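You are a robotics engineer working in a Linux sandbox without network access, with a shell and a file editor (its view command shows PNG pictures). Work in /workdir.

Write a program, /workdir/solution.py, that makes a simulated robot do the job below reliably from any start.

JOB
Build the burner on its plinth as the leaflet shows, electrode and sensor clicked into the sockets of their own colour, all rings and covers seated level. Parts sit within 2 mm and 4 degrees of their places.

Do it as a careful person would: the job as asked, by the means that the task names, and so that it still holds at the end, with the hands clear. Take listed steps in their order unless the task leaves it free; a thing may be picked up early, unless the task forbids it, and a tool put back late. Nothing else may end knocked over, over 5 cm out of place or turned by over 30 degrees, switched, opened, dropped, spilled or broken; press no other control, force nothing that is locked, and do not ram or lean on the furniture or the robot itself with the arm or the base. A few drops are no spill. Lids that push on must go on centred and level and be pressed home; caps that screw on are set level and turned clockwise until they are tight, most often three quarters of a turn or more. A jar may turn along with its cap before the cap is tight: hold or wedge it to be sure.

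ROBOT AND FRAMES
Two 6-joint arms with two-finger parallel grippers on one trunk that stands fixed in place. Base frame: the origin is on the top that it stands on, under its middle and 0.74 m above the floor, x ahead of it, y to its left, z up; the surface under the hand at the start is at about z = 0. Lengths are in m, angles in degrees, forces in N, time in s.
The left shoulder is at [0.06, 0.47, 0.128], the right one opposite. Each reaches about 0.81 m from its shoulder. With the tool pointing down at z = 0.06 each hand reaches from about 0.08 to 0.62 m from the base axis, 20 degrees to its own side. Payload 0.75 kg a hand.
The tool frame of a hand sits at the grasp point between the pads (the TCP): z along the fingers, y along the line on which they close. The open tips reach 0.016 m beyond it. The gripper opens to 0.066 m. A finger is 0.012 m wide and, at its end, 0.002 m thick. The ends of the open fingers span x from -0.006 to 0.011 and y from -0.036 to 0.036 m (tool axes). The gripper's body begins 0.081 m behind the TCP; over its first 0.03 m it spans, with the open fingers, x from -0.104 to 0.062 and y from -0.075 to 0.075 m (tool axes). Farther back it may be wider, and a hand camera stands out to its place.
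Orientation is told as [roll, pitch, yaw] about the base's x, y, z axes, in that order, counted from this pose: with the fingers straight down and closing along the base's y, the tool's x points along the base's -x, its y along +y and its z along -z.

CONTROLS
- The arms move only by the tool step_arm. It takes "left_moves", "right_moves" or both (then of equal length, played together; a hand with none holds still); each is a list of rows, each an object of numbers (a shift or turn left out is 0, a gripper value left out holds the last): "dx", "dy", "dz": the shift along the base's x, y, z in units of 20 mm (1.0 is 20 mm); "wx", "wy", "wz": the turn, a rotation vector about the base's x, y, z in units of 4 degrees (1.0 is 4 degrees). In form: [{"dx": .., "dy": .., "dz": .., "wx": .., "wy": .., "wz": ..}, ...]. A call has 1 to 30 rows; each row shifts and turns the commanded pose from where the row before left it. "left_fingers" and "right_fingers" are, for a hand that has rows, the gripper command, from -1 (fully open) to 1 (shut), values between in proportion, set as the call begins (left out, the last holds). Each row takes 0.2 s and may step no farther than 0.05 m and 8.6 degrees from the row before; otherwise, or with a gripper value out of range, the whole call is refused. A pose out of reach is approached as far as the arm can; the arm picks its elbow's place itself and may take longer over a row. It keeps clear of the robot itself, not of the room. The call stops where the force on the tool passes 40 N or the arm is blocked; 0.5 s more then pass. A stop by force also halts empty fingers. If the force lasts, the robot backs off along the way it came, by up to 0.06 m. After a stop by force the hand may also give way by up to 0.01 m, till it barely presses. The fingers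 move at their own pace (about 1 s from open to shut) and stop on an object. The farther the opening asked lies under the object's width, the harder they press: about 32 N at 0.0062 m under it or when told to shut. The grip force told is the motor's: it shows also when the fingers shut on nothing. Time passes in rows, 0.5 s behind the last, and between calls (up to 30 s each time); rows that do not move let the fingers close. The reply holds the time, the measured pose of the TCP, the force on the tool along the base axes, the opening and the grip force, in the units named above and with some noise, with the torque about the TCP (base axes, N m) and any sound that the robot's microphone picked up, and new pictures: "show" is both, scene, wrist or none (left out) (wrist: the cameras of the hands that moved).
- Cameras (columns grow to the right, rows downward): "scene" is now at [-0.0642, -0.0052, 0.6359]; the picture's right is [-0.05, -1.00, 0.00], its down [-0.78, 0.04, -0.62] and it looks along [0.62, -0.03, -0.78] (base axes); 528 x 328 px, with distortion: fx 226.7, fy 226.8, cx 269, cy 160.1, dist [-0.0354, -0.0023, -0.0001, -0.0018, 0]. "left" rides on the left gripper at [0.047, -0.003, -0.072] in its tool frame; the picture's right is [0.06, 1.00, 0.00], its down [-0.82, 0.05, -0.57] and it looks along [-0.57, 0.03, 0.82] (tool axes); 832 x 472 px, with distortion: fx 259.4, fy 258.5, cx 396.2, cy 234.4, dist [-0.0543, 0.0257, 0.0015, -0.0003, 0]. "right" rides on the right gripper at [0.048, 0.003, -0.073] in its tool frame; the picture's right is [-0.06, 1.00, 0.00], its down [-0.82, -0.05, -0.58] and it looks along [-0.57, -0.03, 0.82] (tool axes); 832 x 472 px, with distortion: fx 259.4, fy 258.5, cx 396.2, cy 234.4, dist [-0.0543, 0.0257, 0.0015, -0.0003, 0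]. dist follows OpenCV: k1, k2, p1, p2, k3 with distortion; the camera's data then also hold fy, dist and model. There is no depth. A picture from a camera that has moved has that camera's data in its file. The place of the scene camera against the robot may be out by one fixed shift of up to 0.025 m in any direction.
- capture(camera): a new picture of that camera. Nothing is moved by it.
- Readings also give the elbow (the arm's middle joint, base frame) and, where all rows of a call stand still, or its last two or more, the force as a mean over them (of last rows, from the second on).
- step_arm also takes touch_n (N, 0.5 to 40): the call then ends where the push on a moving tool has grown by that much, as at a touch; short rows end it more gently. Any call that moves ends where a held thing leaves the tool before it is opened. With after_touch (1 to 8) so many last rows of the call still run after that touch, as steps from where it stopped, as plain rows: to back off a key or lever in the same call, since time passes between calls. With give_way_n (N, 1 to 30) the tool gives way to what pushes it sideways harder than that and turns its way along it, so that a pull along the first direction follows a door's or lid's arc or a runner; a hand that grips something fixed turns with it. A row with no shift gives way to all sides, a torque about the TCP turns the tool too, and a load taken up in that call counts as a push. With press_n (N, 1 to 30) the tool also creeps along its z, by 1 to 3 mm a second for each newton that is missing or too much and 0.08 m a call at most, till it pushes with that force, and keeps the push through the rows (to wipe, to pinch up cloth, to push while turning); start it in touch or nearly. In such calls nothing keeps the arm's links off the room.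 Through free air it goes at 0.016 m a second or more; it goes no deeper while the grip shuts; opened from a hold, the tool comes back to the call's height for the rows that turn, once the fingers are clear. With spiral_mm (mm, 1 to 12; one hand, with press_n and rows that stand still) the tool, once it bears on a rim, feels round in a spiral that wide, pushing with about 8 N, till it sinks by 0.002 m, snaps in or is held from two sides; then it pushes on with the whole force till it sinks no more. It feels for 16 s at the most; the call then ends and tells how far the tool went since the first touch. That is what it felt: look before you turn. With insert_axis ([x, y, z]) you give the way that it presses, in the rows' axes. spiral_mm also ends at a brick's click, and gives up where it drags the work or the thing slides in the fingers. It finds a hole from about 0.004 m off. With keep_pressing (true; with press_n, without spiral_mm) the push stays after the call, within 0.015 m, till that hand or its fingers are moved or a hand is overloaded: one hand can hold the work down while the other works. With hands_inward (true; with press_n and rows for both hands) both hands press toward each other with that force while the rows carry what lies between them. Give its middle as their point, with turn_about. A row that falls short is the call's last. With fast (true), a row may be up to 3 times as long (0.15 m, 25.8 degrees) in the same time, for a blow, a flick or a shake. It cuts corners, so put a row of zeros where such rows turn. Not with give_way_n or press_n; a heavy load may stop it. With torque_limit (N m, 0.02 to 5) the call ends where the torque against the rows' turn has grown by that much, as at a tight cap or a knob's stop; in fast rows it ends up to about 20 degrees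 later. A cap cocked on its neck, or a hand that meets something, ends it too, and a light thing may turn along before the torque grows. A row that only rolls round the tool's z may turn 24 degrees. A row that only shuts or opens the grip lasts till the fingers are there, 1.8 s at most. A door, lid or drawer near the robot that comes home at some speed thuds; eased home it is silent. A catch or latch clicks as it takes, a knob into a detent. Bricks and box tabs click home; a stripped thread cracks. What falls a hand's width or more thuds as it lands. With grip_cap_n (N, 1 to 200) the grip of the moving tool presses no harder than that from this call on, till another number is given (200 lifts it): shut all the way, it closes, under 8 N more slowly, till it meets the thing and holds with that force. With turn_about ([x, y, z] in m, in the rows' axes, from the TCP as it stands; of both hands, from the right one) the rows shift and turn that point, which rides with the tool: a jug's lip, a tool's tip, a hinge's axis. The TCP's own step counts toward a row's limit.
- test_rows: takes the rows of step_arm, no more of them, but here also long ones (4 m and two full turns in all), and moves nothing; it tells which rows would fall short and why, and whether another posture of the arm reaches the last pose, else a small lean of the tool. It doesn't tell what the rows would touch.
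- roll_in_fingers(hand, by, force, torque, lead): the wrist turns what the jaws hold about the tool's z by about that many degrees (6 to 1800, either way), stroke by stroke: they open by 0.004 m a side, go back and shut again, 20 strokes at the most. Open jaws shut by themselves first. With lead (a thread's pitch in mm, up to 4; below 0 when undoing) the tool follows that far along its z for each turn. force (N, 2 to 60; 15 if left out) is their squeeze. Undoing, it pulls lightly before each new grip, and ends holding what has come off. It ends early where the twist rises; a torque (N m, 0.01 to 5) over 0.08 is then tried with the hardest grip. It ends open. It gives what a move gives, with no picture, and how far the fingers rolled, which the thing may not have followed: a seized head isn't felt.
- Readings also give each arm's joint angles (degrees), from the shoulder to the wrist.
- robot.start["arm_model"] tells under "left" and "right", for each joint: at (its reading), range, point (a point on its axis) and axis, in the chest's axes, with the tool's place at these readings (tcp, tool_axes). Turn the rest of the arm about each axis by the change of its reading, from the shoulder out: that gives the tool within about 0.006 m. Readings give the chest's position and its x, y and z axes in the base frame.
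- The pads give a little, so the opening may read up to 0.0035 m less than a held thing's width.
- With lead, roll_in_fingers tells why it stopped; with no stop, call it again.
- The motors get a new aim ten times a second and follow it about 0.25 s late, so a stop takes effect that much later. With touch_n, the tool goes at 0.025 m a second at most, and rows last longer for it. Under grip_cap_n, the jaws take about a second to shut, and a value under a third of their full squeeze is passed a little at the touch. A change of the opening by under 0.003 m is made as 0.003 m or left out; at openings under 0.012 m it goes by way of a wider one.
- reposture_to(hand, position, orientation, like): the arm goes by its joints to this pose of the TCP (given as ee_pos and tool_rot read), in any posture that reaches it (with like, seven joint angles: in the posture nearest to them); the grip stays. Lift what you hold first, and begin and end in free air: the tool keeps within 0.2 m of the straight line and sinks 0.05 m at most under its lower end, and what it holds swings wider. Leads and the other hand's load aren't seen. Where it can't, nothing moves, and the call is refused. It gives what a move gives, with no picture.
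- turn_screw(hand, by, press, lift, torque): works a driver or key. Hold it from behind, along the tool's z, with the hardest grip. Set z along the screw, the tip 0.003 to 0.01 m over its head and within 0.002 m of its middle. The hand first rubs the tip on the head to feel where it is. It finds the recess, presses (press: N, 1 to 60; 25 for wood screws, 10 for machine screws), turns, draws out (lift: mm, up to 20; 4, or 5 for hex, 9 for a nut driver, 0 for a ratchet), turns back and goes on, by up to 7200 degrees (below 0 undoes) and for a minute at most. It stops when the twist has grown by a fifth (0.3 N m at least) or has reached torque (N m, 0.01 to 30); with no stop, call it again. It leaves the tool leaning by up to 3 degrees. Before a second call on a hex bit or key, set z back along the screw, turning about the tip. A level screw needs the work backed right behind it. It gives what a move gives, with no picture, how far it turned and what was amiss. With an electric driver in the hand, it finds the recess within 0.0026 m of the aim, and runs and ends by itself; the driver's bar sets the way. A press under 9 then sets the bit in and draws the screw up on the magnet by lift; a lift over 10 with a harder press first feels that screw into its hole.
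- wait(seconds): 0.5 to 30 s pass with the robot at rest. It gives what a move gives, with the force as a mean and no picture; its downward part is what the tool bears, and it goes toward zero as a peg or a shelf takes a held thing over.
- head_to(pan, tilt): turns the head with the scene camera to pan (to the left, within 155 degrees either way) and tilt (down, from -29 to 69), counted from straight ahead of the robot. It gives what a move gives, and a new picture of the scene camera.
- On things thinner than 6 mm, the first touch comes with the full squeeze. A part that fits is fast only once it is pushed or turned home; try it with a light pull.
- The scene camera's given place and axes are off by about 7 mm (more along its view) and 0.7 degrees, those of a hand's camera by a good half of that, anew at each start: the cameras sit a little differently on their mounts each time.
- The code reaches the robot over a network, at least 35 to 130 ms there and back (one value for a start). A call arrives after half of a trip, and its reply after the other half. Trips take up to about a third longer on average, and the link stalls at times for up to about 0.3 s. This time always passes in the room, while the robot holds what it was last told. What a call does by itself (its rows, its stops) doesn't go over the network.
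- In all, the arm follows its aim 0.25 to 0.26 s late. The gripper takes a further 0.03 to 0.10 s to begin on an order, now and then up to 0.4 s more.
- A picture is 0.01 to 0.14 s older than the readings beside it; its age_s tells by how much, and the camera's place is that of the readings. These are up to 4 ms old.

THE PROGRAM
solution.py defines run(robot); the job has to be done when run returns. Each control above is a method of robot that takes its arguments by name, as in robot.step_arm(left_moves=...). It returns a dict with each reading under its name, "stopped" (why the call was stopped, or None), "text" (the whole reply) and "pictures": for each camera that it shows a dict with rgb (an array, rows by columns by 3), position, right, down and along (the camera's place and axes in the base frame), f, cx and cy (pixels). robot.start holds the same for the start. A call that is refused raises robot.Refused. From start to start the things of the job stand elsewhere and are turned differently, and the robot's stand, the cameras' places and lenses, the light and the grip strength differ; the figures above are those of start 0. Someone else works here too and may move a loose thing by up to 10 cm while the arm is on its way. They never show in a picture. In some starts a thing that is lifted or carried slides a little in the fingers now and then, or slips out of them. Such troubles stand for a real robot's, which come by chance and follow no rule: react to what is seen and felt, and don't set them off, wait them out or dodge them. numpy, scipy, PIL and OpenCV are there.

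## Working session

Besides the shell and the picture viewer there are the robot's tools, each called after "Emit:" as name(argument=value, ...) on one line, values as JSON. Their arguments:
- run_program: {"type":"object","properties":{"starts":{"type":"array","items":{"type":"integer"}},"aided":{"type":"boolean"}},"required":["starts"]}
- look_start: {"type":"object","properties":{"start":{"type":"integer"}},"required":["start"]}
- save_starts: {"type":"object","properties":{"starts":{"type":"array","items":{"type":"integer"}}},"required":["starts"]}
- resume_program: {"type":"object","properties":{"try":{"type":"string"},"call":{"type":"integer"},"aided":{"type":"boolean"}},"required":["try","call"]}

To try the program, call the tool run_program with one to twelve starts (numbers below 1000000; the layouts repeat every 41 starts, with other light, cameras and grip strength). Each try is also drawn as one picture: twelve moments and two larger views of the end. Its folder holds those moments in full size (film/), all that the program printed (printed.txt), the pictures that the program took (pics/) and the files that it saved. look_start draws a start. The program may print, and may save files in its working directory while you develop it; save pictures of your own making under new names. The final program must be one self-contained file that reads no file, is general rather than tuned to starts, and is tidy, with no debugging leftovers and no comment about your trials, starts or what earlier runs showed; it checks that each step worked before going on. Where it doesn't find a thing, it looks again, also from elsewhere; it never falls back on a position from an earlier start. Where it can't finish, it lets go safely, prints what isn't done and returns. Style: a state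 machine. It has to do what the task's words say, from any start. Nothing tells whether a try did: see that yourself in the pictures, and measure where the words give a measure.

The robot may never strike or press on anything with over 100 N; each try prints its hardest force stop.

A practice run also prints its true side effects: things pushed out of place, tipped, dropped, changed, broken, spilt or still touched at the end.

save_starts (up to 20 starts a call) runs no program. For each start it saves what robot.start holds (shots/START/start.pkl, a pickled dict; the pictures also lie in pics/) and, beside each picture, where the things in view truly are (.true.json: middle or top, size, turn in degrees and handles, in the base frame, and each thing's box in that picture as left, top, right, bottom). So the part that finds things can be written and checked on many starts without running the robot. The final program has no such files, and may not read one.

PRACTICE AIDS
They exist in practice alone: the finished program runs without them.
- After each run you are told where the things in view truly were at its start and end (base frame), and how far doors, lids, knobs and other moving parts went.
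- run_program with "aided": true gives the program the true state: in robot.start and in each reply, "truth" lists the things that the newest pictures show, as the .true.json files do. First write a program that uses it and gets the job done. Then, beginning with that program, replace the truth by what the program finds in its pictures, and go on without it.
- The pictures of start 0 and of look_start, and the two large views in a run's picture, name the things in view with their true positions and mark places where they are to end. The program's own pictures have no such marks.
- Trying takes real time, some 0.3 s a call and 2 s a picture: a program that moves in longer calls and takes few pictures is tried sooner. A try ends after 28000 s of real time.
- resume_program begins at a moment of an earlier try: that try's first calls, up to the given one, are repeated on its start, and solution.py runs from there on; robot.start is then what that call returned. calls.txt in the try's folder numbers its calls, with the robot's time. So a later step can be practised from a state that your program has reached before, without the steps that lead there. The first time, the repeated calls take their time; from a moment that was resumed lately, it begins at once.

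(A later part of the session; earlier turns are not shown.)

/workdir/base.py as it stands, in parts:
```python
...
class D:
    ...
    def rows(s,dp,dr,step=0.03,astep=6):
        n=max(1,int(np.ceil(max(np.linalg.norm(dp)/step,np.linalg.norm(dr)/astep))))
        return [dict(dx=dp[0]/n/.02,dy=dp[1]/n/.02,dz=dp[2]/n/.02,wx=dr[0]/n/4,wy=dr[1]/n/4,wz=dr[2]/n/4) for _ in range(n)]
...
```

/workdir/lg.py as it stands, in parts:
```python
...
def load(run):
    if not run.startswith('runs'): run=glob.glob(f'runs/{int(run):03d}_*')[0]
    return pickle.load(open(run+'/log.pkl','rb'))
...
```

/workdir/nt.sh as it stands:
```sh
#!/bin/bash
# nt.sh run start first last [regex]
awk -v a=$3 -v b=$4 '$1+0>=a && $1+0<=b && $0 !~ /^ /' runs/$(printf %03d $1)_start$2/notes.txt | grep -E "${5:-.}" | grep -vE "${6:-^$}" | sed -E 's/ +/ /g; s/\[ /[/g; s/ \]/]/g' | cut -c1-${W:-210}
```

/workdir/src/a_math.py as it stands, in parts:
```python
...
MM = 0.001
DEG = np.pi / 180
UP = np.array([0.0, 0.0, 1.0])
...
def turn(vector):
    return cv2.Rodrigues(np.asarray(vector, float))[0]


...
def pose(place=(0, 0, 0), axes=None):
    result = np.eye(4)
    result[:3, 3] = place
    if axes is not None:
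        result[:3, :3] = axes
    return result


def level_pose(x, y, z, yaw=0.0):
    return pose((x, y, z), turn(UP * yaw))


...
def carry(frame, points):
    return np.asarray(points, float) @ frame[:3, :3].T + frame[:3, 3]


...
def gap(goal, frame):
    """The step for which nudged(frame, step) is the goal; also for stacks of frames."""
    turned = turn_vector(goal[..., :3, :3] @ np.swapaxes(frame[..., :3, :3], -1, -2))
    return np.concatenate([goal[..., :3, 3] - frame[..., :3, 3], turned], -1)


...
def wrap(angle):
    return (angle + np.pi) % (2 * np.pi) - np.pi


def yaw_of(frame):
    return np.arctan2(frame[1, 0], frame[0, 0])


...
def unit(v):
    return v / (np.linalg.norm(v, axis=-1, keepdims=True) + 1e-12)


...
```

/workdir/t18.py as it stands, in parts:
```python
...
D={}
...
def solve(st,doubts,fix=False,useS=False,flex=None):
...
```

```bash
cd /workdir && cat > t20.py <<'EOF'
# linearised feature search for the arm's error model
from t18 import *
doubts=np.array([1.5,1,1.5,2.5,2.5,2.5]+[1.5*MM/DEG]*3+[.3]*3)*DEG
def chain(a,q):
    q=q+a.offsets;fr=np.eye(4);ax=[];pv=[]
    for axis,pivot,ang in zip(a.axes,a.pivots,q-a.model_joints):
        ax.append(fr[:3,:3]@axis);pv.append(carry(fr,pivot));fr=fr@pose(pivot,turn(axis*ang))@pose(-pivot)
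    return np.array(ax),np.array(pv),fr@a.model_tool
def feats(a,q,P):
    "twists (at point P) of the camera for unit errors"
    ax,pv,tool=chain(a,q);F={}
    def rot(w,p): return np.r_[np.cross(w,P-p),w]*DEG
    def sh(w): return np.r_[w,0,0,0]*MM
    J=[rot(w,p) for w,p in zip(ax,pv)]
    masses=[(pv[2],2),( (pv[2]+pv[4])/2,3),(pv[4],4),(carry(tool,(-0.01,0,-.11)),6)];mw=[1.0,.8,.6,.9]
    for j in range(6):
        F[f'o{j}']=J[j];F[f'sc{j}']=J[j]*q[j];F[f'sin{j}']=J[j]*np.sin(q[j]);F[f'cos{j}']=J[j]*np.cos(q[j])
        M=sum(np.cross(m-pv[j],-UP*9.81*w) for (m,k),w in zip(masses,mw) if k>j)
        t=M@ax[j]
        if j: F[f'g{j}']=J[j]*t;F[f'sg{j}']=J[j]*np.tanh(t/.05)
        F[f'gx{j}']=rot(M-t*ax[j],pv[j])
    for i,n in enumerate('xyz'):
        F['ft'+n]=sh(tool[:3,i]);F['fr'+n]=rot(tool[:3,i],tool[:3,3]);F['bt'+n]=sh(np.eye(3)[i]);F['br'+n]=rot(np.eye(3)[i],pv[0])
    up=unit(pv[2]-pv[1]);fa=unit(pv[4]-pv[2])
    F['l1']=sh(up);F['l2']=sh(fa);F['lock']=rot(up,pv[1]);F['lock2']=rot(np.cross(up,ax[1]),pv[2]);F['lock3']=rot(np.cross(ax[3],ax[4]),pv[4]);F['lock4']=rot(np.cross(ax[5],ax[4]),pv[4]);F['lock0']=rot(np.cross(ax[0],ax[1]),pv[1])
    F['lat']=sh(ax[1])
    return F
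OBS=[]
for st in D:
    r,g,m,s=solve(st,doubts);arms,B,S,pl=D[st]
    y=np.radians(pl['yaw'])
    for h,a in arms.items():
        own=np.r_[a.offsets/DEG,gap(a.flange,np.eye(4))/np.array([MM]*3+[DEG]*3)];rows=[]
        for hh,q,seen,K,w in B:
            if hh!=h: continue
            W=a.tool(q)@a.mount@seen;yy=y+np.round(wrap(yaw_of(W)-y)/(np.pi/2))*np.pi/2;P=level_pose(*pl['centre'][:2],0,yy)
            e=gap(P,W);F=feats(a,q,W[:3,3]);F.update(px=-np.eye(6)[0]*MM,py=-np.eye(6)[1]*MM,pw=-np.eye(6)[5]*DEG)
            rows.append((w@e,{k:w@v for k,v in F.items()}))
        for hh,q,n,c,mm in S:
            if hh!=h: continue
            W=carry(a.tool(q)@a.mount,mm);w=np.diag(1/(MM*np.array([1,1,3.])));F=feats(a,q,W);F.update(px=np.zeros(6),py=np.zeros(6),pw=np.zeros(6))
            rows.append((w@(c-W),{k:w@v[:3] for k,v in F.items()}))
        OBS.append((st,h,own,np.concatenate([r[0] for r in rows]),{k:np.concatenate([r[1][k] for r in rows]) for k in rows[0][1]}))
pickle.dump(OBS,open('cal/obs.pkl','wb'))
EOF
time python3 t20.py; cat > t21.py <<'EOF'
import pickle,numpy as np
np.set_printoptions(precision=2,suppress=True,linewidth=170)
OBS=pickle.load(open('cal/obs.pkl','rb'))
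base=['o0','o1','o2','o3','o4','o5','ftx','fty','ftz','frx','fry','frz']
own0=dict(zip(base,[1.5,1,1.5,2.5,2.5,2.5,1.5,1.5,1.5,.3,.3,.3]));own0.update(px=.3,py=.3,pw=.3)
def ev(own,shared,show=False):
    H=np.eye(len(shared))*1e-2;g=np.zeros(len(shared));c=0;ld=0;keep=[]
    for st,h,o,e,F in OBS:
        e=e+sum(F[k]*v for k,v in zip(base,o));A=np.array([F[k]*s for k,s in own.items()]).T;C=np.eye(len(e))+A@A.T;Ci=np.linalg.inv(C)
        S=np.array([F[k] for k in shared]).reshape(len(shared),len(e)).T;H+=S.T@Ci@S;g+=S.T@Ci@e;c+=e@Ci@e;ld+=np.linalg.slogdet(C)[1];keep.append((A,Ci,S,e))
    x=np.linalg.solve(H,g) if shared else g
    if show:
        X=np.array([(A.T@Ci@(e-S@x))*np.array(list(own.values())) for A,Ci,S,e in keep]);print(list(own));print(X);print(X.std(0));print([round(float((e-S@x)@Ci@(e-S@x))/len(e),1) for A,Ci,S,e in keep])
    return c-g@x+ld,c-g@x,x
if __name__=='__main__':
  own=dict(own0);shared=[];names=[k for k in OBS[0][4] if k not in('px','py','pw')]
  print(ev(own,shared),sum(len(o[3]) for o in OBS))
  for it in range(10):
    c=[(ev(own,shared+[k])[0]+8,k,0) for k in names if k not in shared]
    c+=[(ev({**own,k:s},shared)[0]+4,k,s) for k in names for s in (.1,.3,1,3)]
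    c.sort();print([(round(a),b,s) for a,b,s in c[:6]]);_,k,s=c[0]
    if s: own[k]=s
    else: shared.append(k)
    print(dict(zip(shared,ev(own,shared)[2].round(2).tolist())),round(ev(own,shared)[1]))
  ev(own,shared,True)
EOF
time python3 t21.py
```

```text
(np.float64(5964.566305474268), np.float64(4475.6713855920825), array([], dtype=float64)) 804
[(3374, 'btx', 3), (3892, 'btx', 1), (4132, 'bty', 3), (4308, 'bty', 1), (4635, 'l2', 3), (4655, 'l2', 1)]
{} 1825
[(3050, 'bty', 3), (3090, 'bty', 1), (3177, 'bry', 0.3), (3189, 'brx', 0.3), (3189, 'brx', 1), (3202, 'bry', 1)]
{} 1445
[(2891, 'bry', 0.3), (2904, 'brx', 0.3), (2911, 'brx', 1), (2917, 'bry', 1), (2918, 'sin4', 0.3), (2925, 'lat', 3)]
{} 1240
[(2763, 'sin4', 0.3), (2775, 'lat', 3), (2777, 'sin4', 1), (2788, 'lat', 1), (2802, 'cos2', 0.1), (2813, 'sin4', 3)]
{} 1082
[(2707, 'fty', 0.1), (2713, 'lat', 1), (2715, 'fty', 0.3), (2715, 'lat', 3), (2725, 'cos4', 0.3), (2730, 'ftx', 0.3)]
{} 1103
[(2660, 'lat', 1), (2665, 'lat', 3), (2669, 'cos4', 0.3), (2674, 'ftx', 0.3), (2677, 'cos4', 0.1), (2679, 'ftz', 0.3)]
{} 1038
[(2625, 'ftx', 0.3), (2629, 'g2', 0), (2630, 'ftz', 0.1), (2631, 'ftz', 0.3), (2639, 'cos5', 0), (2639, 'g2', 0.1)]
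{} 1057
[(2595, 'g2', 0), (2598, 'ftz', 0.3), (2599, 'ftz', 0.1), (2604, 'cos5', 0), (2605, 'g2', 0.1), (2608, 'cos4', 0.1)]
{'g2': -0.11} 1022
[(2567, 'l2', 0), (2567, 'btz', 0), (2568, 'ftz', 0.3), (2571, 'ftz', 0.1), (2571, 'fry', 0.1), (2572, 'l2', 1)]
{'g2': -0.13, 'l2': 0.53} 995
[(2539, 'ftz', 0.3), (2539, 'fry', 0.1), (2541, 'ftz', 0.1), (2544, 'sin1', 0), (2545, 'sc1', 0), (2545, 'sc0', 0)]
{'g2': -0.12, 'l2': 0.54} 1014
['o0', 'o1', 'o2', 'o3', 'o4', 'o5', 'ftx', 'fty', 'ftz', 'frx', 'fry', 'frz', 'px', 'py', 'pw', 'btx', 'bty', 'bry', 'sin4', 'lat']
[[  0.05   1.06  -0.31  -1.99   4.42  -1.36  -0.35  -0.08   0.14   0.21  -0.08   0.02  -0.07  -0.28  -0.    10.7    0.12  -0.05  -0.39  -3.85]
 [ -1.18  -0.81   0.81   3.9   -1.52  -0.32  -0.46   0.     0.07  -0.18   0.07  -0.    -0.05   0.35  -0.13  -4.08  -2.75   0.57   0.39   0.19]
 [ -1.46   0.49  -0.73   4.14  -1.35   1.63  -0.62  -0.08  -0.17   0.13  -0.11  -0.03  -0.19  -0.15  -0.08 -12.85   6.74   0.11  -0.84  -1.13]
 [ -0.87  -0.8    1.28   3.62  -1.71  -1.07  -0.46  -0.01  -0.11  -0.18  -0.04  -0.02   0.02   0.61  -0.09  -2.06  -4.4    0.15   0.35   0.03]
 [ -0.55  -0.27   0.95   1.35  -1.13  -0.49  -0.33   0.06   0.12   0.14  -0.07   0.01   0.04  -0.08   0.04  -3.28   0.93   0.1   -0.11  -0.81]
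 [  0.62  -0.01   0.82  -2.44  -0.89   3.91  -0.36  -0.01  -0.21  -0.08  -0.05   0.06   0.09   0.16   0.13  -1.49   2.54   0.08   0.24   1.02]
 [ -0.56  -0.39   0.99   1.75   1.8    1.02  -0.35   0.09   0.24   0.25  -0.16  -0.01   0.04  -0.19  -0.04   7.11   2.68   0.29   0.06  -0.79]
 [  0.28   0.4    0.31  -1.2   -1.6   -0.88  -0.29  -0.01  -0.09  -0.09   0.01  -0.01  -0.04   0.21   0.06  -5.23   0.96  -0.06   0.45   0.87]
 [ -0.58  -0.56   0.84   2.05  -0.1   -1.03  -0.27   0.07   0.06   0.24  -0.15   0.02  -0.    -0.02   0.1    0.33   2.28   0.36   0.2    0.06]
 [  0.46  -0.21   0.99  -1.06  -2.     4.03  -0.35   0.02  -0.24   0.     0.03   0.06   0.1    0.16   0.26  -3.23  -0.09   0.11   0.3    0.54]
 [  0.43   0.39  -0.08   0.05  -1.72   2.96  -0.05   0.09   0.14   0.13  -0.22  -0.04   0.04  -0.01  -0.29  -3.97   1.16   0.08   0.13  -0.62]
 [  0.66  -0.08   0.48  -2.11  -3.9   -1.06  -0.22   0.11  -0.28  -0.27   0.01  -0.01   0.01   0.14   0.24 -11.63   0.7    0.38   0.47   1.4 ]
 [  0.24   0.26   0.15  -0.38  -0.57  -0.96  -0.3    0.03  -0.06   0.16  -0.03   0.01   0.03  -0.    -0.22  -2.75   0.26   0.08   0.22  -0.29]
 [ -0.37  -0.03   1.06   1.32   0.04   0.69  -0.28   0.03  -0.33  -0.03   0.05   0.01  -0.02   0.29   0.11   3.03  -1.98  -0.13   0.22   0.69]
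 [ -0.36  -0.15   0.42  -0.23   2.09  -1.2   -0.23  -0.1    0.08   0.21  -0.1    0.01  -0.01   0.     0.06   1.15  -0.43   0.48  -0.24  -0.8 ]
 [ -0.49  -0.53   0.76   1.58   1.03   0.88  -0.33   0.06  -0.22  -0.04  -0.02   0.01   0.05   0.1   -0.33   2.43  -1.51   0.44  -0.05   0.22]
 [ -1.01  -0.26   0.71   1.85   2.37  -1.35  -0.36   0.11   0.51   0.23  -0.11   0.02  -0.03  -0.02   0.3    2.66   1.51   0.15  -0.05  -0.48]
 [ -1.55   0.08   1.15   4.55   0.76  -0.72   0.03   0.05   0.06  -0.16  -0.16  -0.01   0.1    0.18   0.     5.32  -2.9   -0.47   0.23   0.6 ]]
[0.68 0.46 0.53 2.16 1.94 1.75 0.14 0.06 0.21 0.17 0.08 0.02 0.07 0.2  0.17 5.75 2.47 0.24 0.32 1.13]
[1.9, 0.8, 5.3, 1.3, 0.6, 0.7, 0.9, 0.6, 0.8, 1.9, 0.9, 1.0, 0.9, 0.8, 1.3, 0.7, 1.1, 0.8]
real	0m15.782s
user	0m15.903s
sys	0m0.040s

real	0m4.675s
user	0m4.762s
sys	0m0.016s
```

```bash
cd /workdir && cat > t22.py <<'EOF'
from t21 import *
def held(own,sh={}):
    out=[];ch=[]
    for st,h,o,e,F in OBS:
        n=int((np.abs(F['px'])+np.abs(F['py'])+np.abs(F['pw'])>0).nonzero()[0].max()//6+1)*6
        e=e+sum(F[k]*v for k,v in zip(base,o))-sum(F[k]*v for k,v in sh.items());A=np.array([F[k]*s for k,s in own.items()]).T
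        x=np.linalg.solve(A[:n].T@A[:n]+np.eye(A.shape[1]),A[:n].T@e[:n]);r=e-A@x
        ch.append(np.sqrt((r[:n]**2).mean()))
        if len(e)>n: out.append(r[n:].reshape(-1,3)*(1,1,3))
    o=np.vstack(out);print('rms',np.sqrt((o**2).mean(0)),'max',np.abs(o).max(0),'chi',np.mean(ch).round(2),[round(float(np.linalg.norm(x[:,:2].mean(0))),1) for x in out])
held(own0)
a=dict(own0,btx=6,bty=6);held(a)
a.update(o0=.8,o1=.6,o2=.8);held(a)
a.update(ftx=.4,fty=.3,ftz=.4);held(a)
a.update(brx=.3,bry=.3);held(a)
b=dict(a,btz=2);held(b)
b=dict(a,sin4=.3);held(b)
b=dict(a,lat=1);held(b)
b=dict(a,l1=1,l2=1,lat=1);held(b)
b=dict(a,sc4=.3);held(b)
held(a,{'g2':-.12})
for o in (a,dict(a,btz=2),dict(a,l1=1,l2=1,lat=1,btz=2)):
  own=dict(o);shared=[];names=[k for k in OBS[0][4] if k not in('px','py','pw')]
  print(ev(own,shared))
  for it in range(4):
    c=[(ev(own,shared+[k])[0]+8,k,0) for k in names if k not in shared]
    c+=[(ev({**own,k:s},shared)[0]+4,k,s) for k in names for s in (.1,.3,1,3)]
    c.sort();print([(round(a),b,s) for a,b,s in c[:7]]);_,k,s=c[0]
    if s: own[k]=s
    else: shared.append(k)
    print(dict(zip(shared,ev(own,shared)[2].round(2).tolist())),round(ev(own,shared)[1]))
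EOF
time python3 t22.py
```

```text
rms [3.88 3.15 2.43] max [8.4  8.63 6.75] chi 1.45 [8.6, 2.7, 10.5, 1.6, 1.4, 1.8, 5.4, 4.1, 1.7, 6.4, 1.9, 2.0, 3.2]
rms [2.03 1.42 2.19] max [6.78 4.03 7.89] chi 1.2 [2.3, 3.0, 2.8, 1.8, 1.0, 0.9, 1.0, 0.8, 1.1, 3.4, 1.8, 2.4, 2.2]
rms [2.03 1.4  2.18] max [6.92 3.88 7.91] chi 1.2 [2.3, 3.2, 3.2, 2.0, 1.1, 1.0, 0.7, 0.8, 1.3, 2.9, 1.5, 2.4, 1.6]
rms [1.95 1.37 2.12] max [6.86 3.88 8.03] chi 1.21 [2.3, 3.2, 2.7, 2.0, 1.1, 1.0, 0.6, 0.8, 1.2, 2.2, 1.5, 2.5, 1.6]
rms [1.59 1.32 2.31] max [7.82 3.94 7.9 ] chi 1.04 [2.3, 1.7, 2.9, 1.8, 1.0, 1.1, 1.6, 1.0, 2.2, 1.2, 1.5, 0.3, 1.1]
rms [1.59 1.33 2.25] max [7.76 3.97 7.76] chi 1.01 [2.3, 1.7, 2.8, 1.8, 0.9, 1.1, 1.6, 0.9, 2.2, 1.5, 1.5, 0.2, 1.1]
rms [1.72 1.28 2.45] max [7.81 3.91 7.94] chi 0.96 [2.0, 1.5, 4.1, 1.7, 1.0, 1.1, 1.5, 0.8, 2.2, 1.1, 1.5, 0.5, 1.1]
rms [1.63 1.2  2.24] max [7.8  3.88 7.93] chi 0.97 [1.2, 1.7, 3.1, 1.8, 0.9, 1.0, 1.5, 1.0, 2.1, 1.2, 1.5, 0.3, 1.1]
rms [1.75 1.3  2.19] max [7.65 4.34 7.96] chi 0.88 [1.2, 1.7, 4.0, 1.8, 1.0, 1.0, 1.6, 1.1, 2.0, 1.3, 1.9, 0.8, 1.1]
rms [1.66 1.3  2.49] max [7.77 3.91 7.98] chi 1.02 [2.0, 1.3, 3.9, 1.7, 1.0, 1.1, 1.4, 0.9, 2.2, 1.2, 1.6, 0.7, 1.1]
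rms [1.6  1.34 2.23] max [7.99 3.92 7.98] chi 1.05 [2.3, 1.9, 2.7, 1.9, 0.6, 1.1, 1.7, 1.1, 2.3, 1.3, 1.5, 0.3, 0.8]
(np.float64(2723.1989736698833), np.float64(1215.5702092138592), array([], dtype=float64))
[(2600, 'sin4', 0.3), (2607, 'lat', 3), (2616, 'sin4', 1), (2620, 'lat', 1), (2646, 'cos2', 0.1), (2652, 'sin4', 3), (2660, 'sin4', 0.1)]
{} 1056
[(2545, 'lat', 1), (2546, 'lat', 3), (2561, 'cos4', 0.3), (2570, 'cos4', 0.1), (2572, 'lock4', 0), (2572, 'sc4', 0.3), (2573, 'l2', 0)]
{} 984
[(2517, 'l2', 0), (2521, 'g2', 0), (2522, 'cos5', 0), (2528, 'g2', 0.1), (2529, 'cos4', 0.1), (2530, 'fry', 0.1), (2530, 'bty', 3)]
{'l2': 0.6} 951
[(2469, 'sin1', 0), (2469, 'sc1', 0), (2475, 'g1', 0), (2481, 'sin2', 0), (2483, 'g2', 0), (2484, 'gx0', 0), (2486, 'sc2', 0)]
{'l2': 1.4, 'sin1': 0.16} 903
(np.float64(2729.560817632652), np.float64(1185.0579039998374), array([], dtype=float64))
[(2607, 'sin4', 0.3), (2616, 'lat', 3), (2623, 'sin4', 1), (2630, 'lat', 1), (2653, 'sg4', 0.1), (2659, 'sin4', 3), (2660, 'cos2', 0.1)]
{} 1028
[(2554, 'lat', 1), (2555, 'lat', 3), (2560, 'cos4', 0.3), (2572, 'sc4', 0.3), (2573, 'cos4', 0.1), (2574, 'g2', 0), (2577, 'sc4', 0.1)]
{} 956
[(2520, 'g2', 0), (2529, 'g2', 0.1), (2532, 'cos4', 0.3), (2533, 'l2', 0), (2534, 'cos4', 0.1), (2537, 'sc4', 0.1), (2537, 'cos5', 0)]
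{'g2': -0.11} 918
[(2494, 'fry', 0.1), (2497, 'lock3', 0.1), (2498, 'l2', 0), (2500, 'bty', 3), (2500, 'cos4', 0.1), (2503, 'cos4', 0.3), (2503, 'sc4', 0.1)]
{'g2': -0.12} 931
(np.float64(2605.672953606687), np.float64(980.1096617167469), array([], dtype=float64))
[(2546, 'sin2', 0.3), (2557, 'sc1', 0), (2557, 'g2', 0.3), (2559, 'cos1', 0), (2560, 'g2', 0.1), (2563, 'sin4', 0.3), (2565, 'sin1', 0)]
{} 897
[(2488, 'sin4', 0.3), (2493, 'cos2', 0.1), (2496, 'cos2', 0.3), (2503, 'sin4', 1), (2506, 'cos5', 0), (2508, 'sc2', 0.1), (2510, 'sin1', 0.3)]
{} 816
[(2462, 'cos5', 0), (2464, 'sin1', 0.3), (2464, 'sc1', 0.3), (2464, 'sc1', 0), (2464, 'sin1', 0), (2465, 'fry', 0.1), (2466, 'sc1', 0.1)]
{'cos5': -0.13} 787
[(2435, 'sin1', 0.3), (2435, 'sc1', 0.3), (2436, 'sc1', 0), (2436, 'fry', 0.1), (2436, 'sin1', 0), (2437, 'sc1', 0.1), (2439, 'cos1', 0.3)]
{'cos5': -0.13} 730
real	0m6.302s
user	0m6.368s
sys	0m0.028s
```

```bash
cd /workdir && ls runs | tail -12 && cat > t23.py <<'EOF'
import pickle,sys,numpy as np,time
for spec in sys.argv[1:]:
    r,st=spec.split(':');L=pickle.load(open(f'runs/{int(r):03d}_start{st}/log.pkl','rb'))
    w=np.array([o.get('wall',np.nan) for _,_,o in L]);c=np.array([o.get('clock',np.nan) for _,_,o in L],float)
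    dw=np.diff(w);pic=np.array([bool(o.get('pictures')) for _,_,o in L[1:]]);aft=np.array([bool(o.get('pictures')) for _,_,o in L[:-1]]);nm=np.array([n for n,_,_ in L[1:]])
    rows=np.array([len(k.get('left_moves',k.get('right_moves',[]))) for _,k,_ in L[1:]])
    print(spec,time.strftime('%H:%M',time.gmtime(w[1])),time.strftime('%H:%M',time.gmtime(w[-1])),'calls',len(L),'pics',pic.sum(),'clock',np.nanmax(c),'wall',round(w[-1]-w[1]),'| pic',round(np.nansum(dw[pic])),'after pic',round(np.nansum(dw[aft&~pic])),'test',round(np.nansum(dw[(nm=='test_rows')&~aft])),'moves',round(np.nansum(dw[(nm=='step_arm')&~aft&~pic])),'rows',rows[nm=='step_arm'].sum())
    del L
EOF
python3 t23.py 18:0 18:34 18:6 18:14
```

```text
016_start34
016_start6
017_start14
017_start34
017_start6
018_start0
018_start14
018_start34
018_start6
019_start14
019_start34
019_start6
18:0 17:11 17:39 calls 616 pics 145 clock 989.0 wall 1716 | pic 338 after pic 640 test 19 moves 720 rows 2259
18:34 17:11 17:49 calls 890 pics 180 clock 1180.2 wall 2293 | pic 479 after pic 554 test 16 moves 1244 rows 2850
18:6 17:11 18:05 calls 1094 pics 257 clock 1624.6 wall 3240 | pic 617 after pic 1194 test 12 moves 1417 rows 3801
18:14 17:11 17:55 calls 1057 pics 202 clock 1317.5 wall 2663 | pic 533 after pic 555 test 9 moves 1565 rows 3321
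```

```bash
cd /workdir && df -h . | tail -1; du -sh runs; ls runs/018_start34 | head -20; ls runs/018_start34/pics | head -12; ls runs/018_start34/pics | wc -l; head -30 runs/018_start34/calls.txt; cat lg.py; python3 - <<'EOF'
import pickle,numpy as np,glob
from PIL import Image
L=pickle.load(open('/workdir/runs/018_start34/log.pkl','rb'))
P=[(i,c,p) for i,(n,k,o) in enumerate(L) for c,p in (o.get('pictures') or {}).items()]
print([(i,c) for i,c,p in P[:12]],list(P[5][2].keys()))
F=sorted(glob.glob('/workdir/runs/018_start34/pics/*.*g'));print(len(F),len(P))
for f in F[:8]:
    im=np.array(Image.open(f).convert('RGB'));print(f,[i for i,c,p in P[:12] if p['rgb'].shape==im.shape and (p['rgb']==im).all()])
EOF
```

```text
/dev/vda        252G  4.0G   78G   5% /
2.4G	runs
calls.txt
drawn.pkl
film
film.png
log.pkl
notes.txt
pics
printed.txt
solution.py
000_left.json
000_left.png
000_right.json
000_right.png
000_scene.json
000_scene.png
004_scene.json
004_scene.png
008_left.json
008_left.png
011_left.json
011_left.png
366
1 3.8 s step_arm
2 6.0 s step_arm
3 7.2 s head_to
4 8.6 s test_rows
5 12.4 s step_arm
6 13.2 s step_arm
7 13.3 s test_rows
8 16.3 s step_arm
9 17.1 s step_arm
10 18.8 s test_rows
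11 20.4 s step_arm
12 21.2 s step_arm
13 21.3 s test_rows
14 25.3 s step_arm
15 26.1 s step_arm
16 26.2 s test_rows
17 30.8 s step_arm
18 31.6 s step_arm
19 31.8 s test_rows
20 35.0 s step_arm
21 35.9 s step_arm
22 39.7 s step_arm
23 43.7 s step_arm
24 43.8 s test_rows
25 47.4 s step_arm
26 48.2 s step_arm
27 48.3 s test_rows
28 51.4 s step_arm
29 52.2 s step_arm
30 54.3 s test_rows
import pickle,numpy as np,cv2,glob
def load(run):
    if not run.startswith('runs'): run=glob.glob(f'runs/{int(run):03d}_*')[0]
    return pickle.load(open(run+'/log.pkl','rb'))
def pics(L):
    out=[]
    for i,(n,k,o) in enumerate(L):
        for c,p in o.get('pictures',{}).items():
            if i>0: out.append(dict(p,cam=c,tag=o.get('tag'),i=i,o=o))
    return out
def tile(ims,cols,out='v/a.png',labels=None):
    ims=[np.ascontiguousarray(i if i.ndim==3 else np.dstack([i]*3)).astype(np.uint8) for i in ims]
    if labels is not None:
        for i,l in zip(ims,labels): cv2.putText(i,str(l),(3,14),0,0.5,(255,255,0),1)
    H=max(i.shape[0] for i in ims);W=max(i.shape[1] for i in ims)
    ims=[np.pad(i,((0,H-i.shape[0]),(0,W-i.shape[1]),(0,0))) for i in ims]
    while len(ims)%cols: ims.append(ims[0]*0)
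    cv2.imwrite(out,np.vstack([np.hstack(ims[i:i+cols]) for i in range(0,len(ims),cols)])[:,:,::-1])
def crop(im,u,v,w,h,sc,rot=True):
    M=np.array([[sc,0,w*sc/2-u*sc],[0,sc,h*sc/2-v*sc]],float)
    o=cv2.warpAffine(im,M,(int(w*sc),int(h*sc)),flags=cv2.INTER_CUBIC)
    return o[::-1,::-1] if rot else o
[(0, 'scene'), (0, 'right'), (0, 'left'), (3, 'scene'), (6, 'left'), (9, 'left'), (12, 'left'), (15, 'left'), (18, 'left'), (21, 'left'), (26, 'right'), (29, 'right')] ['position', 'right', 'down', 'along', 'f', 'cx', 'cy', 'fy', 'dist', 'model', 'age_s', 'rgb']
183 183
/workdir/runs/018_start34/pics/000_left.png [0]
/workdir/runs/018_start34/pics/000_right.png [0]
/workdir/runs/018_start34/pics/000_scene.png [0]
/workdir/runs/018_start34/pics/004_scene.png [3]
/workdir/runs/018_start34/pics/008_left.png [6]
/workdir/runs/018_start34/pics/011_left.png [9]
/workdir/runs/018_start34/pics/015_left.png [12]
/workdir/runs/018_start34/pics/019_left.png [15]
```

```bash
cd /workdir && W=200 ./nt.sh 18 34 60 900 . 'swing|==|plans|seats|grip|allows' | head -190
```

```text
69 108.4 find plinth 0.61 [-1. -0. -0.][0.01 0.14 -0.06]
69 108.4 fixtures 3 0.5 [0.411 -0.383 -0.001]
69 108.4 search black ring 0.62 (array([0.384, -0.275, 0.018]), 1)
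69 108.4 search spoked head 0.57 (array([0.407, 0.203, 0.023]), 0)
69 108.4 search brass ring 0.53 (array([0.344, 0.41 , 0.019]), 11)
69 108.4 search black cover 0.66 (array([0.156, -0.269, 0.007]), 2)
69 108.4 search brass crown 0.59 (array([0.471, -0.464, 0.01]), 1)
69 108.4 search mixing tube 0.58 (array([0.15 , 0.09 , 0.017]), 1)
69 108.4 search spark electrode 0.43 (array([0.441, -0.382, 0.035]), 1)
69 108.4 search flame sensor 0.52 (array([0.381, -0.383, 0.035]), 1)
75 140.2 inspect 0.56 [1.21 0.25] [0.236 0.179 -1.583] [0.441 -0.382 0.011] 0.5
80 146.2 last look 0.5 [1.58 0.27] [0.3 -0.1 0.1][-0.29 -0.02 0.]
85 152.2 steer (1.6, 0.2) 345 (1.4, 0.5) 345 (1.7, 0.5) 345 (1.3, 0.5) 345 (0.2, 0.2) [0.1 -0.1 0.][0.08 0.3 0.04]
86 154.4 reach [1. 0.9 0.8][0.42 -0.29 0.03]
90 159.6 hold 0.24 68 [-0.5 0. -0.4][-0.26 2.24 0.06] slid 0.49 [-1.5 -0.1 -2.8][0.22 -2.45 -0.04]
93 164.6 hold 0.48 65 [-0.2 0.4 0.][-0.72 -0.49 0.11] slid 0.48 [-0.2 0.4 0.][-0.72 -0.49 0.11]
93 164.6 plinth 0.62 535 [1. -0.2 0.3][-0.08 0.02 0.02]
96 167.6 hold 0.44 67 [-0.1 -0.5 0.][0.45 -0.24 -0.07] slid 0.44 [-0.1 -0.5 0.][0.45 -0.24 -0.07]
96 167.6 plinth 0.54 446 [0. -0.3 -0.1][-0.02 0. -0.12]
107 180.9 steer (3.7, 1.5) 345 (0.9, 1.2) 35 (1.9, 1.1) 45 (2.8, 1.3) 35 (2.2, 1.2) 345 (5.9, 1.1) 45 (0.8, 1.1) 45 (3.2, 1.1) 345 (3.3, 0.9) 345 (3.1, 0.7) 345 (1.5, 1.0) 34 (0.8, 0.9) [0. 0.4 0.][0.
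108 181.7 hold 0.48 66 [0. -0. 0.1][-0.08 -0.2 0.01] slid 0.48 [0. -0. 0.1][-0.08 -0.2 0.01]
108 181.7 plinth 0.53 444 [-0.3 0. 0.3][-0.07 0.01 0.04]
120 196.5 steer (4.2, 0.9) 345 (4.4, 0.7) 34 (1.9, 0.3) 345 (1.4, 0.3) 3 (1.5, 0.6) 35 (1.9, 0.6) 345 (1.5, 0.3) 35 (2.8, 0.4) 345 (1.7, 0.5) 35 (3.4, 0.5) 34 (1.9, 0.5) 345 (2.9, 0.5) 345 [-1. -0.8 0
121 197.3 hold 0.45 67 [0.2 -0.2 -0.1][-0.03 0.76 0.01] slid 0.42 [2.9 0.3 2.2][-1. 8.86 0.24]
121 197.3 plinth 0.54 460 [0.2 0.1 -0.5][0.02 -0. 0.04]
133 211.9 steer (0.6, 1.2) 5 (5.3, 1.8) 345 (5.4, 1.1) 34 (1.2, 1.3) 45 (0.7, 1.2) 5 (0.9, 1.2) 45 (1.8, 1.4) 35 (2.7, 1.4) 345 (1.7, 1.1) 3 (1.7, 1.4) 45 (3.4, 1.1) 34 (0.6, 1.3) 45 [0.1 0.3 0.][1.26
134 212.7 hold 0.48 67 [0.2 -0.1 -0.1][-0.04 0.83 0.01] slid 0.48 [0.2 -0.1 -0.1][-0.04 0.83 0.01]
134 212.7 plinth 0.54 458 [0. 0. 0.1][-0.03 0.02 -0.07]
134 212.7 aligned [1. 0.8 15.7][0.51 -1.08 -0.29]
135 215.0 inserted [1.5 0.3 9.5][0.26 -1.54 -0.32] [-1.5 -3.1 3.1]
136 216.0 nudged [1.4 0.3 9.3][0.28 -1.5 -0.32] [-1.4 -1.8 6.9]
137 217.0 nudged [1.2 0.2 9.1][0.23 -1.41 -0.34] [-5.6 -10.1 5.9]
140 220.6 hold 0.48 68 [-0. -0.1 -0.1][0.22 0.01 -0.04] slid 0.48 [-0. -0.1 -0.1][0.22 0.01 -0.04]
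140 220.6 plinth 0.56 482 [0.1 -0.1 -0.][-0.08 0. 0.14]
143 223.3 hold 0.49 67 [0.1 -0.3 0.1][0.16 0.04 -0.03] slid 0.49 [0.1 -0.3 0.1][0.16 0.04 -0.03]
143 223.3 plinth 0.53 451 [-0. 0.1 0.3][0.07 -0.06 -0.08]
155 237.8 steer (4.7, 1.2) 34 (2.8, 0.1) 345 (1.2, 0.5) 35 (6.1, 0.5) 3 (5.9, 0.6) 345 (3.9, 0.8) 35 (2.2, 0.6) 4 (3.6, 0.6) 35 (2.2, 0.5) 345 (3.0, 0.5) 35 (1.8, 0.6) 45 (3.6, 0.4) 35 [-1.5 0.7 0.][0
156 238.6 hold 0.45 68 [0.1 -0.1 0.1][0.14 0.37 -0.02] slid 0.45 [0.1 -0.1 0.1][0.14 0.37 -0.02]
156 238.6 plinth 0.55 437 [-0.1 -0.1 -0.1][0.08 0.05 0.04]
156 238.6 aligned [0.3 -0.8 8.8][-0.48 -0.77 0.14]
157 240.6 inserted [0.2 -0.7 8.6][-0.29 -0.84 -0.23] [-0.9 -1.1 8.4]
158 241.6 nudged [0.1 -0.7 8.5][-0.3 -0.83 -0.28] [-3.8 -7.5 9.]
159 242.6 nudged [-0.5 -0.3 7.4][-0.18 -0.81 -0.22] [1. 1.8 12.3]
162 246.2 hold 0.51 68 [0.2 0. 0.1][-0.01 0.53 0.] slid 0.51 [-0. -0. 0.9][-0.09 1.19 0.02]
162 246.2 plinth 0.57 491 [0.3 0.3 -0.1][0.02 -0.05 0.]
165 248.9 hold 0.45 68 [0.2 -0.2 -0.][0.28 0.44 -0.04] slid 0.43 [3.5 -0.5 3.3][0.43 10.22 -0.1]
165 248.9 plinth 0.55 465 [-0.2 0. 0.1][-0.03 -0.02 -0.05]
177 263.4 steer (3.9, 0.5) 345 (4.3, 0.7) 345 (1.2, 0.1) 45 (3.1, 0.5) 35 (3.9, 0.3) 345 (2.1, 0.3) 35 (5.4, 0.4) 345 (1.6, 0.4) 345 (1.1, 0.4) 35 (6.7, 0.5) 34 (1.9, 0.3) 345 (3.8, 0.3) 345 [0.1 1.7 
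178 264.2 hold 0.44 67 [0.2 -0.1 -0.1][-0.16 0.86 0.03] slid 0.44 [3.4 0.3 3.3][-0.78 10.5 0.19]
178 264.2 plinth 0.53 460 [-0. -0.2 -0.2][-0.04 0.03 -0.03]
178 264.2 aligned [-0.7 0.4 14.8][-0.08 0.37 0.07]
179 266.5 inserted [1.1 0.2 9.][-0.34 -0.41 -0.23] [-4.5 -8.2 4.5]
180 267.5 nudged [0.8 0.4 8.6][-0.32 -0.37 -0.24] [-1.9 -3.2 7.4]
181 268.5 nudged [-0. 0.3 7.6][-0.35 -0.25 -0.29] [-1.4 -1. 10.5]
184 272.1 hold 0.48 67 [0. 0.1 0.1][-0.01 0.05 0.] slid 0.48 [0. 0.1 0.1][-0.01 0.05 0.]
184 272.1 plinth 0.58 500 [0.3 -0. 0.1][0.04 0.06 0.01]
187 274.8 hold 0.42 67 [0.1 -0.3 -0.][0.16 0.29 -0.03] slid 0.47 [2.4 -0.3 1.6][-0.09 6.62 0.02]
187 274.8 plinth 0.56 461 [-0.1 -0.1 0.1][-0.04 -0.07 0.05]
189 277.4 steer (6.2, 1.2) 45 (1.4, 0.7) 4 (1.0, 0.5) [0.4 -0.3 -0.][0.45 -0.17 0.3]
190 278.1 hold 0.41 68 [0.1 -0.1 -0.][0.04 0.44 -0.] slid 0.4 [3.1 0. 2.3][-0.61 9.24 0.15]
190 278.1 plinth 0.53 459 [-0.5 0. -0.][-0.02 0.05 -0.]
190 278.1 aligned [-0.7 0.3 13.4][-0.06 -0.14 -0.3]
191 280.3 inserted [-0.4 0.4 3.2][-0.5 -0.82 -0.36] [1.6 3.7 5.5]
192 281.3 nudged [-0.4 0.3 1.3][-0.53 -1. -0.34] [0.6 -0.9 4.2]
193 282.3 nudged [-0.3 0.3 0.8][-0.57 -1.1 -0.34] [-5. -9.6 5.3]
194 283.3 pressed [-0.3 0.3 0.4][-0.57 -1.1 -0.34] [0.5 0.3 12.3]
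195 284.3 pressed [-0.3 0.3 0.4][-0.57 -1.11 -0.38] [1.1 2.3 15.9]
196 285.3 heard ['heard: snap']
196 285.3 pressed [-0.2 0.5 -0.2][-0.58 -1.16 -0.39] [1.2 3.2 20.1]
197 286.2 relaxed [-0.2 0.5 -0.3][-0.58 -1.15 -0.35] [6.9 12. 5.1]
198 288.1 let go [-0.5 0. -0.3][-0.66 -1.05 -0.45] [0.3 2.2 0.7]
206 297.4 plinth 0.61 1233 [0.7 -0. -0.4][0.12 -0.12 0.06]
206 297.4 verify 0.47 [0.96 0.2] [0.6 0.1 -1.][-0.06 -1.9 0.]
212 306.9 inspect 0.5 [0.64 0.67] [-0.077 0.679 -2.234] [0.38 -0.382 0.01] 0.6
217 312.9 last look 0.5 [0.85 0.65] [0.9 0. 0.][-0.14 0.09 0.]
220 316.1 steer (1.4, 0.3) 45 (1.4, 0.7) 34 (0.9, 0.5) [-0.2 0.9 0.][0.32 0.61 -0.46]
222 319.1 reach [1.1 1.2 0.][0.08 -0.31 0.1]
226 324.5 hold 0.4 67 [-0.8 -0.8 -0.4][0.57 1.02 -0.12] slid 0.49 [-0.7 -0.1 -2.][-0.13 -0.61 0.03]
229 329.1 hold 0.53 66 [-0.1 0.1 0.1][-0.06 -0.29 0.01] slid 0.53 [-0.1 0.1 0.1][-0.06 -0.29 0.01]
229 329.1 plinth 0.67 662 [-0.5 0.1 0.1][0.01 0.1 0.09]
232 332.9 hold 0.52 66 [-0.2 0.2 -0.][-0.19 -0.37 0.04] slid 0.52 [-0.2 0.2 -0.][-0.19 -0.37 0.04]
232 332.9 plinth 0.58 448 [0. 0.1 0.1][-0.04 -0.1 -0.07]
236 337.8 steer (4.9, 0.8) 4 (3.1, 0.4) 45 (2.3, 0.2) 345 (3.1, 0.2) 34 (0.9, 0.4) [0.1 -0.4 -0.][-0.23 -0.31 0.05]
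237 338.6 hold 0.5 67 [-0.1 -0.5 -0.][0.88 -0.24 -0.17] slid 0.5 [-0.1 -0.5 -0.][0.88 -0.24 -0.17]
237 338.6 plinth 0.58 463 [-0.1 -0.2 0.1][-0.07 0.02 -0.05]
237 338.6 steer (1.0, 0.7) [-0.4 0.2 0.][0.49 0.54 -0.01]
238 339.5 hold 0.56 67 [-0.1 -0.5 -0.][0.92 -0.3 -0.18] slid 0.56 [-0.1 -0.5 -0.][0.92 -0.3 -0.18]
238 339.5 plinth 0.58 463 [-0. 0. 0.][-0.02 0.01 0.02]
238 339.5 aligned [-0. 0.6 11.8][0.78 -0.2 -0.01]
239 341.7 inserted [0.7 0.4 11.4][0.78 -0.36 0.] [-1.4 -1.2 0.2]
240 342.7 nudged [1.4 -0.5 10.1][0.54 -0.46 -0.07] [2.1 3.1 4.7]
241 343.6 nudged [2.3 -0.9 8.1][0.36 -0.75 -0.08] [0.8 1.3 7.9]
244 347.2 hold 0.47 66 [0.1 0.1 0.][0.04 0.09 -0.01] slid 0.51 [-0.9 -0. -0.8][0.37 -2.61 -0.06]
244 347.2 plinth 0.6 526 [-0.1 0.2 -0.2][0.04 0.07 0.08]
247 350.0 hold 0.5 65 [-0.2 0.6 -0.][-0.67 -0.38 0.13] slid 0.5 [-0.2 0.6 -0.][-0.67 -0.38 0.13]
247 350.0 plinth 0.58 469 [0.1 -0.1 0.1][-0.01 -0.07 -0.04]
259 364.5 steer (3.2, 0.7) 345 (4.1, 0.9) 45 (1.1, 0.7) 35 (7.0, 0.7) 34 (2.0, 1.0) 35 (5.2, 0.4) 34 (1.4, 0.6) 345 (1.4, 0.9) 34 (4.2, 0.6) 4 (2.2, 0.8) 345 (2.6, 0.5) 345 (3.0, 1.1) 345 [0.2 -1.3 -0
260 365.3 hold 0.43 67 [0.1 -0. -0.1][0.29 0.08 -0.06] slid 0.43 [0.1 -0. -0.1][0.29 0.08 -0.06]
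260 365.3 plinth 0.57 439 [0.1 0. -0.1][0.05 -0.06 -0.02]
266 372.8 steer (3.5, 0.5) 345 (6.1, 0.7) 45 (3.0, 0.5) 345 (4.3, 0.5) 345 (3.9, 0.5) 34 (2.9, 0.3) 345 (0.7, 0.2) [0.2 0.2 -0.][0.14 0.1 0.33]
267 373.6 hold 0.49 65 [-0.3 0.6 -0.1][-0.58 -0.54 0.12] slid 0.49 [-0.3 0.6 -0.1][-0.58 -0.54 0.12]
267 373.6 plinth 0.57 449 [-0.3 0.3 0.4][0.02 0.07 0.01]
267 373.6 aligned [0.2 -0.4 8.9][-0.31 0.78 -0.4]
268 375.5 inserted [0.1 -0.3 6.8][-0.39 0.72 -0.42] [-6.4 -10. 5.]
269 376.5 nudged [-0.1 -0.1 1.4][-0.45 0.4 -0.43] [3.1 4.7 4.8]
270 377.5 nudged [0. -0.3 -0.9][-0.59 0.26 -0.44] [2.9 2.8 6.8]
271 378.5 pressed [0. -0.3 -1.1][-0.59 0.26 -0.44] [5.9 7.8 12.3]
272 379.5 pressed [0. -0.3 -1.1][-0.59 0.26 -0.44] [2.7 4.8 14.5]
273 380.5 pressed [0. -0.3 -1.2][-0.63 0.28 -0.45] [4.4 7.5 17.8]
274 381.7 heard ['heard: snap']
274 381.7 pressed [-0.3 0.1 -2.2][-0.58 0.34 -0.45] [-0.3 -0.6 13.6]
275 382.7 relaxed [-0.5 0.1 -2.3][-0.56 0.56 -0.47] [0.2 1.4 1.5]
276 384.0 let go [-0.7 0.3 -2.3][-0.51 0.63 -0.48] [4.4 7.3 2.2]
284 393.3 plinth 0.62 1431 [0.3 -0.4 -0.7][0.03 -0.07 0.06]
284 393.3 verify 0.58 [0.81 0.45] [-0.6 0.4 -0.9][0.3 0.68 -0.01]
293 403.3 inspect 0.46 [1.34 0.46] [-0.45 -4.503 -5.85] [0.151 0.087 -0.006] 6.1
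298 410.4 last look 0.19 [0.97 0.54] [-0.5 -0.7 0.3][0.04 0.05 0.01]
298 410.4 TROUBLE it was moved
325 444.1 find plinth 0.59 [-1. 0.2 0.][-0.07 0.26 -0.09]
325 444.1 fixtures 3 0.24 [0.219 0.002 0.001]
325 444.1 search black ring 0.63 (array([0.384, -0.275, 0.018]), 1)
325 444.1 search spoked head 0.56 (array([0.407, 0.203, 0.023]), 1)
325 444.1 search brass ring 0.51 (array([0.345, 0.41 , 0.019]), 12)
325 444.1 search black cover 0.63 (array([0.156, -0.268, 0.008]), 1)
325 444.1 search brass crown 0.59 (array([0.471, -0.464, 0.01]), 1)
325 444.1 search mixing tube 0.52 (array([0.151, 0.089, 0.017]), 0)
334 476.1 inspect 0.43 [1.32 0.44] [-0.163 -3.049 -5.591] [0.152 0.088 -0.005] 7.3
339 482.6 last look 0.26 [0.82 0.52] [0. -0.8 0.3][-0.17 0.21 0.01]
340 483.6 steer (0.7, 0.1) [0.2 -0.7 0.][0.18 -0.07 0.17]
341 485.2 reach [0.8 -0.7 1.9][-0.52 -0.14 0.07]
342 486.8 steer (0.9, 0.2) [-0.3 0.8 0.][-0.13 0.12 0.43]
344 489.4 reach [0.8 -1.2 0.9][-0.33 -0.43 -0.1]
348 495.0 hold 0.38 82 [-1.2 0.1 -0.8][0.31 -0.76 -0.1] slid 0.34 [-0.6 -0. -1.9][0.39 -0.94 -0.13]
351 499.0 hold 0.3 82 [-1.1 0. -0.8][0.34 -0.98 -0.11] slid 0.31 [-2.2 0.2 0.5][-0.2 -6.28 0.05]
351 499.0 plinth 0.6 748 [1.4 0.2 -0.3][-0.12 -0.23 0.09]
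354 503.0 hold 0.35 82 [-1.1 -0. -0.8][0.47 -0.9 -0.15] slid 0.31 [-4.9 0.1 -0.9][-0.2 -11.62 0.04]
354 503.0 plinth 0.53 580 [-0.1 -0.1 0.1][0.03 -0.01 0.02]
366 517.5 steer (1.6, 0.8) 34 (2.3, 0.7) 345 (3.4, 0.2) 45 (4.1, 0.2) 345 (2.8, 0.3) 35 (4.1, 0.7) 34 (2.3, 0.7) 345 (1.9, 0.2) 4 (1.6, 0.2) 345 (3.7, 0.8) 45 (2.1, 0.5) 345 (1.3, 0.3) 35 [0.5 0.3 0.]
367 518.3 hold 0.31 82 [-1. 0.1 -0.8][0.19 -0.68 -0.06] slid 0.33 [-2.2 0. 0.4][-0.01 -6.18 0.]
367 518.3 plinth 0.51 553 [0.2 0.1 0.][0.01 0.01 -0.01]
367 518.3 aligned [-1. -0.4 12.1][-0.08 0.64 0.24]
368 520.5 inserted [-1.6 -0.2 8.][-0.06 1.08 0.17] [-3.9 7.7 6.3]
369 521.5 nudged [-1.5 -0.3 8.][-0.09 1.05 0.18] [0. 0.4 11.5]
370 522.5 nudged [-1.5 -0.2 7.9][-0.11 1.02 0.23] [-0.5 1.8 14.8]
371 523.2 hold 0.25 79 [-1. 0.2 -0.3][-1.18 -2.29 0.38] slid 0.34 [-2.3 -0. 0.3][-0.05 -6.11 0.01]
371 523.2 plinth 0.49 543 [-0.4 -0. -0.1][0.01 -0.06 -0.06]
371 523.2 in [0. 1. 7.2][2.99 -3.46 0.25]
374 527.0 hold 0.28 80 [0.2 0.2 -0.1][-0.07 0.38 0.01] slid 0.33 [-2.6 0.1 -1.3][0.02 -5.08 -0.]
374 527.0 plinth 0.56 628 [0.2 0.3 0.1][0.01 -0.03 0.11]
377 529.9 hold 0.31 80 [0.2 0. -0.][0.01 0.57 -0.] slid 0.36 [1.7 0.2 -2.4][0.08 4.89 -0.02]
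377 529.9 plinth 0.55 549 [0. -0.5 0.2][-0.07 0.04 -0.03]
380 533.8 steer (4.4, 1.2) 34 (1.4, 0.5) 34 (5.3, 1.0) 34 (0.1, 0.5) [0. -0.1 0.][-0.46 -0.22 0.06]
381 534.6 hold 0.31 80 [0.2 -0. -0.1][0.08 0.53 -0.02] slid 0.4 [1.6 0.1 -2.3][0.12 4.81 -0.03]
381 534.6 plinth 0.55 538 [0. 0.2 -0.1][0. 0.01 0.02]
385 539.6 steer (5.1, 5.0) 234 (12.3, 0.8) 34 (5.8, 0.3) 45 (1.4, 1.0) 45 (0.9, 0.8) [0.2 0.4 0.][0.27 -0.71 0.46]
386 540.4 hold 0.44 80 [-0.7 0.1 -0.7][-0.29 -1.64 0.08] slid 0.46 [-4.1 -0.2 -1.2][0.16 -11.85 -0.03]
386 540.4 plinth 0.5 472 [-1.9 2.5 -0.2][0.05 0.11 -0.05]
398 555.3 steer (7.1, 1.4) 34 (2.5, 0.9) 345 (2.3, 0.9) 345 (2.1, 0.8) 45 (2.2, 0.9) 4 (2.2, 0.9) 345 (2.3, 0.9) 45 (2.1, 0.8) 4 (2.1, 0.8) 45 (2.1, 0.8) 4 (2.0, 0.8) 45 (1.7, 0.8) 45 [-0.4 0.7 -0.][0
399 556.1 hold 0.43 79 [-0.9 0.1 -0.7][-0.13 -2.09 0.03] slid 0.47 [-4.1 -0.2 -1.4][0.07 -12.25 -0.01]
399 556.1 plinth 0.51 471 [-1. 2. 0.1][-0. -0.05 -0.05]
399 556.1 aligned [0.8 0.5 -2.2][-0.68 0.11 -0.54]
400 557.0 inserted [0.8 0.5 -2.2][-0.68 0.11 -0.54] [8.5 -16.8 11.]
401 557.8 hold 0.4 79 [-0.9 0.1 -0.7][-0.19 -2.01 0.05] slid 0.48 [-4.1 -0.2 -1.4][0.08 -12.25 -0.02]
401 557.8 plinth 0.5 471 [0. -0. -0.][-0.02 -0.03 -0.]
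401 557.8 in [0.8 0.5 -2.2][-0.67 0.19 -0.54]
402 558.9 relaxed [0.7 0.7 -2.][-0.65 0.15 -0.53] [-0.6 -0.6 -2.4]
403 560.0 let go [0.6 0.5 -1.9][-0.68 0.21 -0.53] [-3.2 7.5 -3.3]
411 568.8 plinth 0.63 1618 [-0.1 -0.3 -0.1][0.03 0.12 0.06]
411 568.8 verify 0.69 [0.96 0.17] [0.6 0. 0.7][2.8 -6.33 -0.]
417 580.5 last look 0.66 [0.85 0.19] [0.1 0.5 0.2][-0.14 -0.17 0.01]
418 581.4 steer (0.7, 0.3) [0.6 0.3 0.][-0.44 0.17 -0.05]
419 582.8 reach [0.5 1.3 2.2][0.71 -0.28 0.03]
421 585.6 steer (1.7, 0.1) 345 (0.8, 0.4) [0.4 -0.6 -0.][0.51 -0.25 0.01]
423 588.4 reach [-1.5 -0.3 0.9][0.25 -0.02 -0.05]
427 593.2 hold 0.6 83 [-0.7 0.4 0.3][-1.3 -0.89 0.42] slid 0.61 [-0.9 0.3 0.3][-1.21 -1.37 0.35]
430 595.3 hold 0.58 83 [-0.7 0.4 0.3][-1.21 -0.87 0.39] slid 0.62 [-1. 0.3 0.6][-1.18 -1.23 0.35]
430 595.3 plinth 0.64 711 [0.1 -0. -0.1][-0. 0.02 -0.07]
433 599.5 hold 0.49 83 [-0.6 0.5 0.2][-1.35 -0.92 0.43] slid 0.49 [-0.6 0.5 0.2][-1.35 -0.92 0.43]
433 599.5 plinth 0.64 385 [-0.3 0.4 0.4][-0.03 -0.02 0.04]
438 605.6 steer (4.8, 0.7) 45 (4.3, 0.3) 345 (2.6, 0.2) 3 (2.9, 0.3) 34 (1.0, 0.4) 34 (1.0, 0.2) [-0.2 0.4 -0.][-0.06 -0.11 -0.41]
439 606.4 hold 0.5 83 [-0.6 0.3 0.2][-1.1 -0.85 0.35] slid 0.5 [-0.6 0.3 0.2][-1.1 -0.85 0.35]
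439 606.4 plinth 0.63 375 [-0. -0.2 -0.1][-0.06 0.01 -0.03]
439 606.4 aligned [-0. 0.4 13.5][0.21 0.21 0.43]
440 608.8 inserted [0.2 0.1 8.1][-0.27 0. 0.3] [-1.4 -4.2 6.7]
441 609.8 nudged [0.3 0.4 1.2][-0.41 -0.46 0.36] [3.2 5. 6.1]
442 610.9 nudged [0.5 0.1 -1.7][-0.52 -0.68 0.36] [4.5 8.2 6.2]
443 611.7 hold 0.53 81 [-0.4 0.2 -0.2][-0.67 -1.43 0.21] slid 0.56 [-1.4 0.1 0.6][-0.66 -2.41 0.19]
443 611.7 plinth 0.58 323 [0.2 -0. -0.1][0.01 -0.06 0.04]
443 611.7 in [0.8 -0.1 -1.7][0.14 -0.58 0.38]
444 612.8 relaxed [0.6 0.1 -1.7][0.23 -0.52 0.36] [3.4 11.8 5.1]
```

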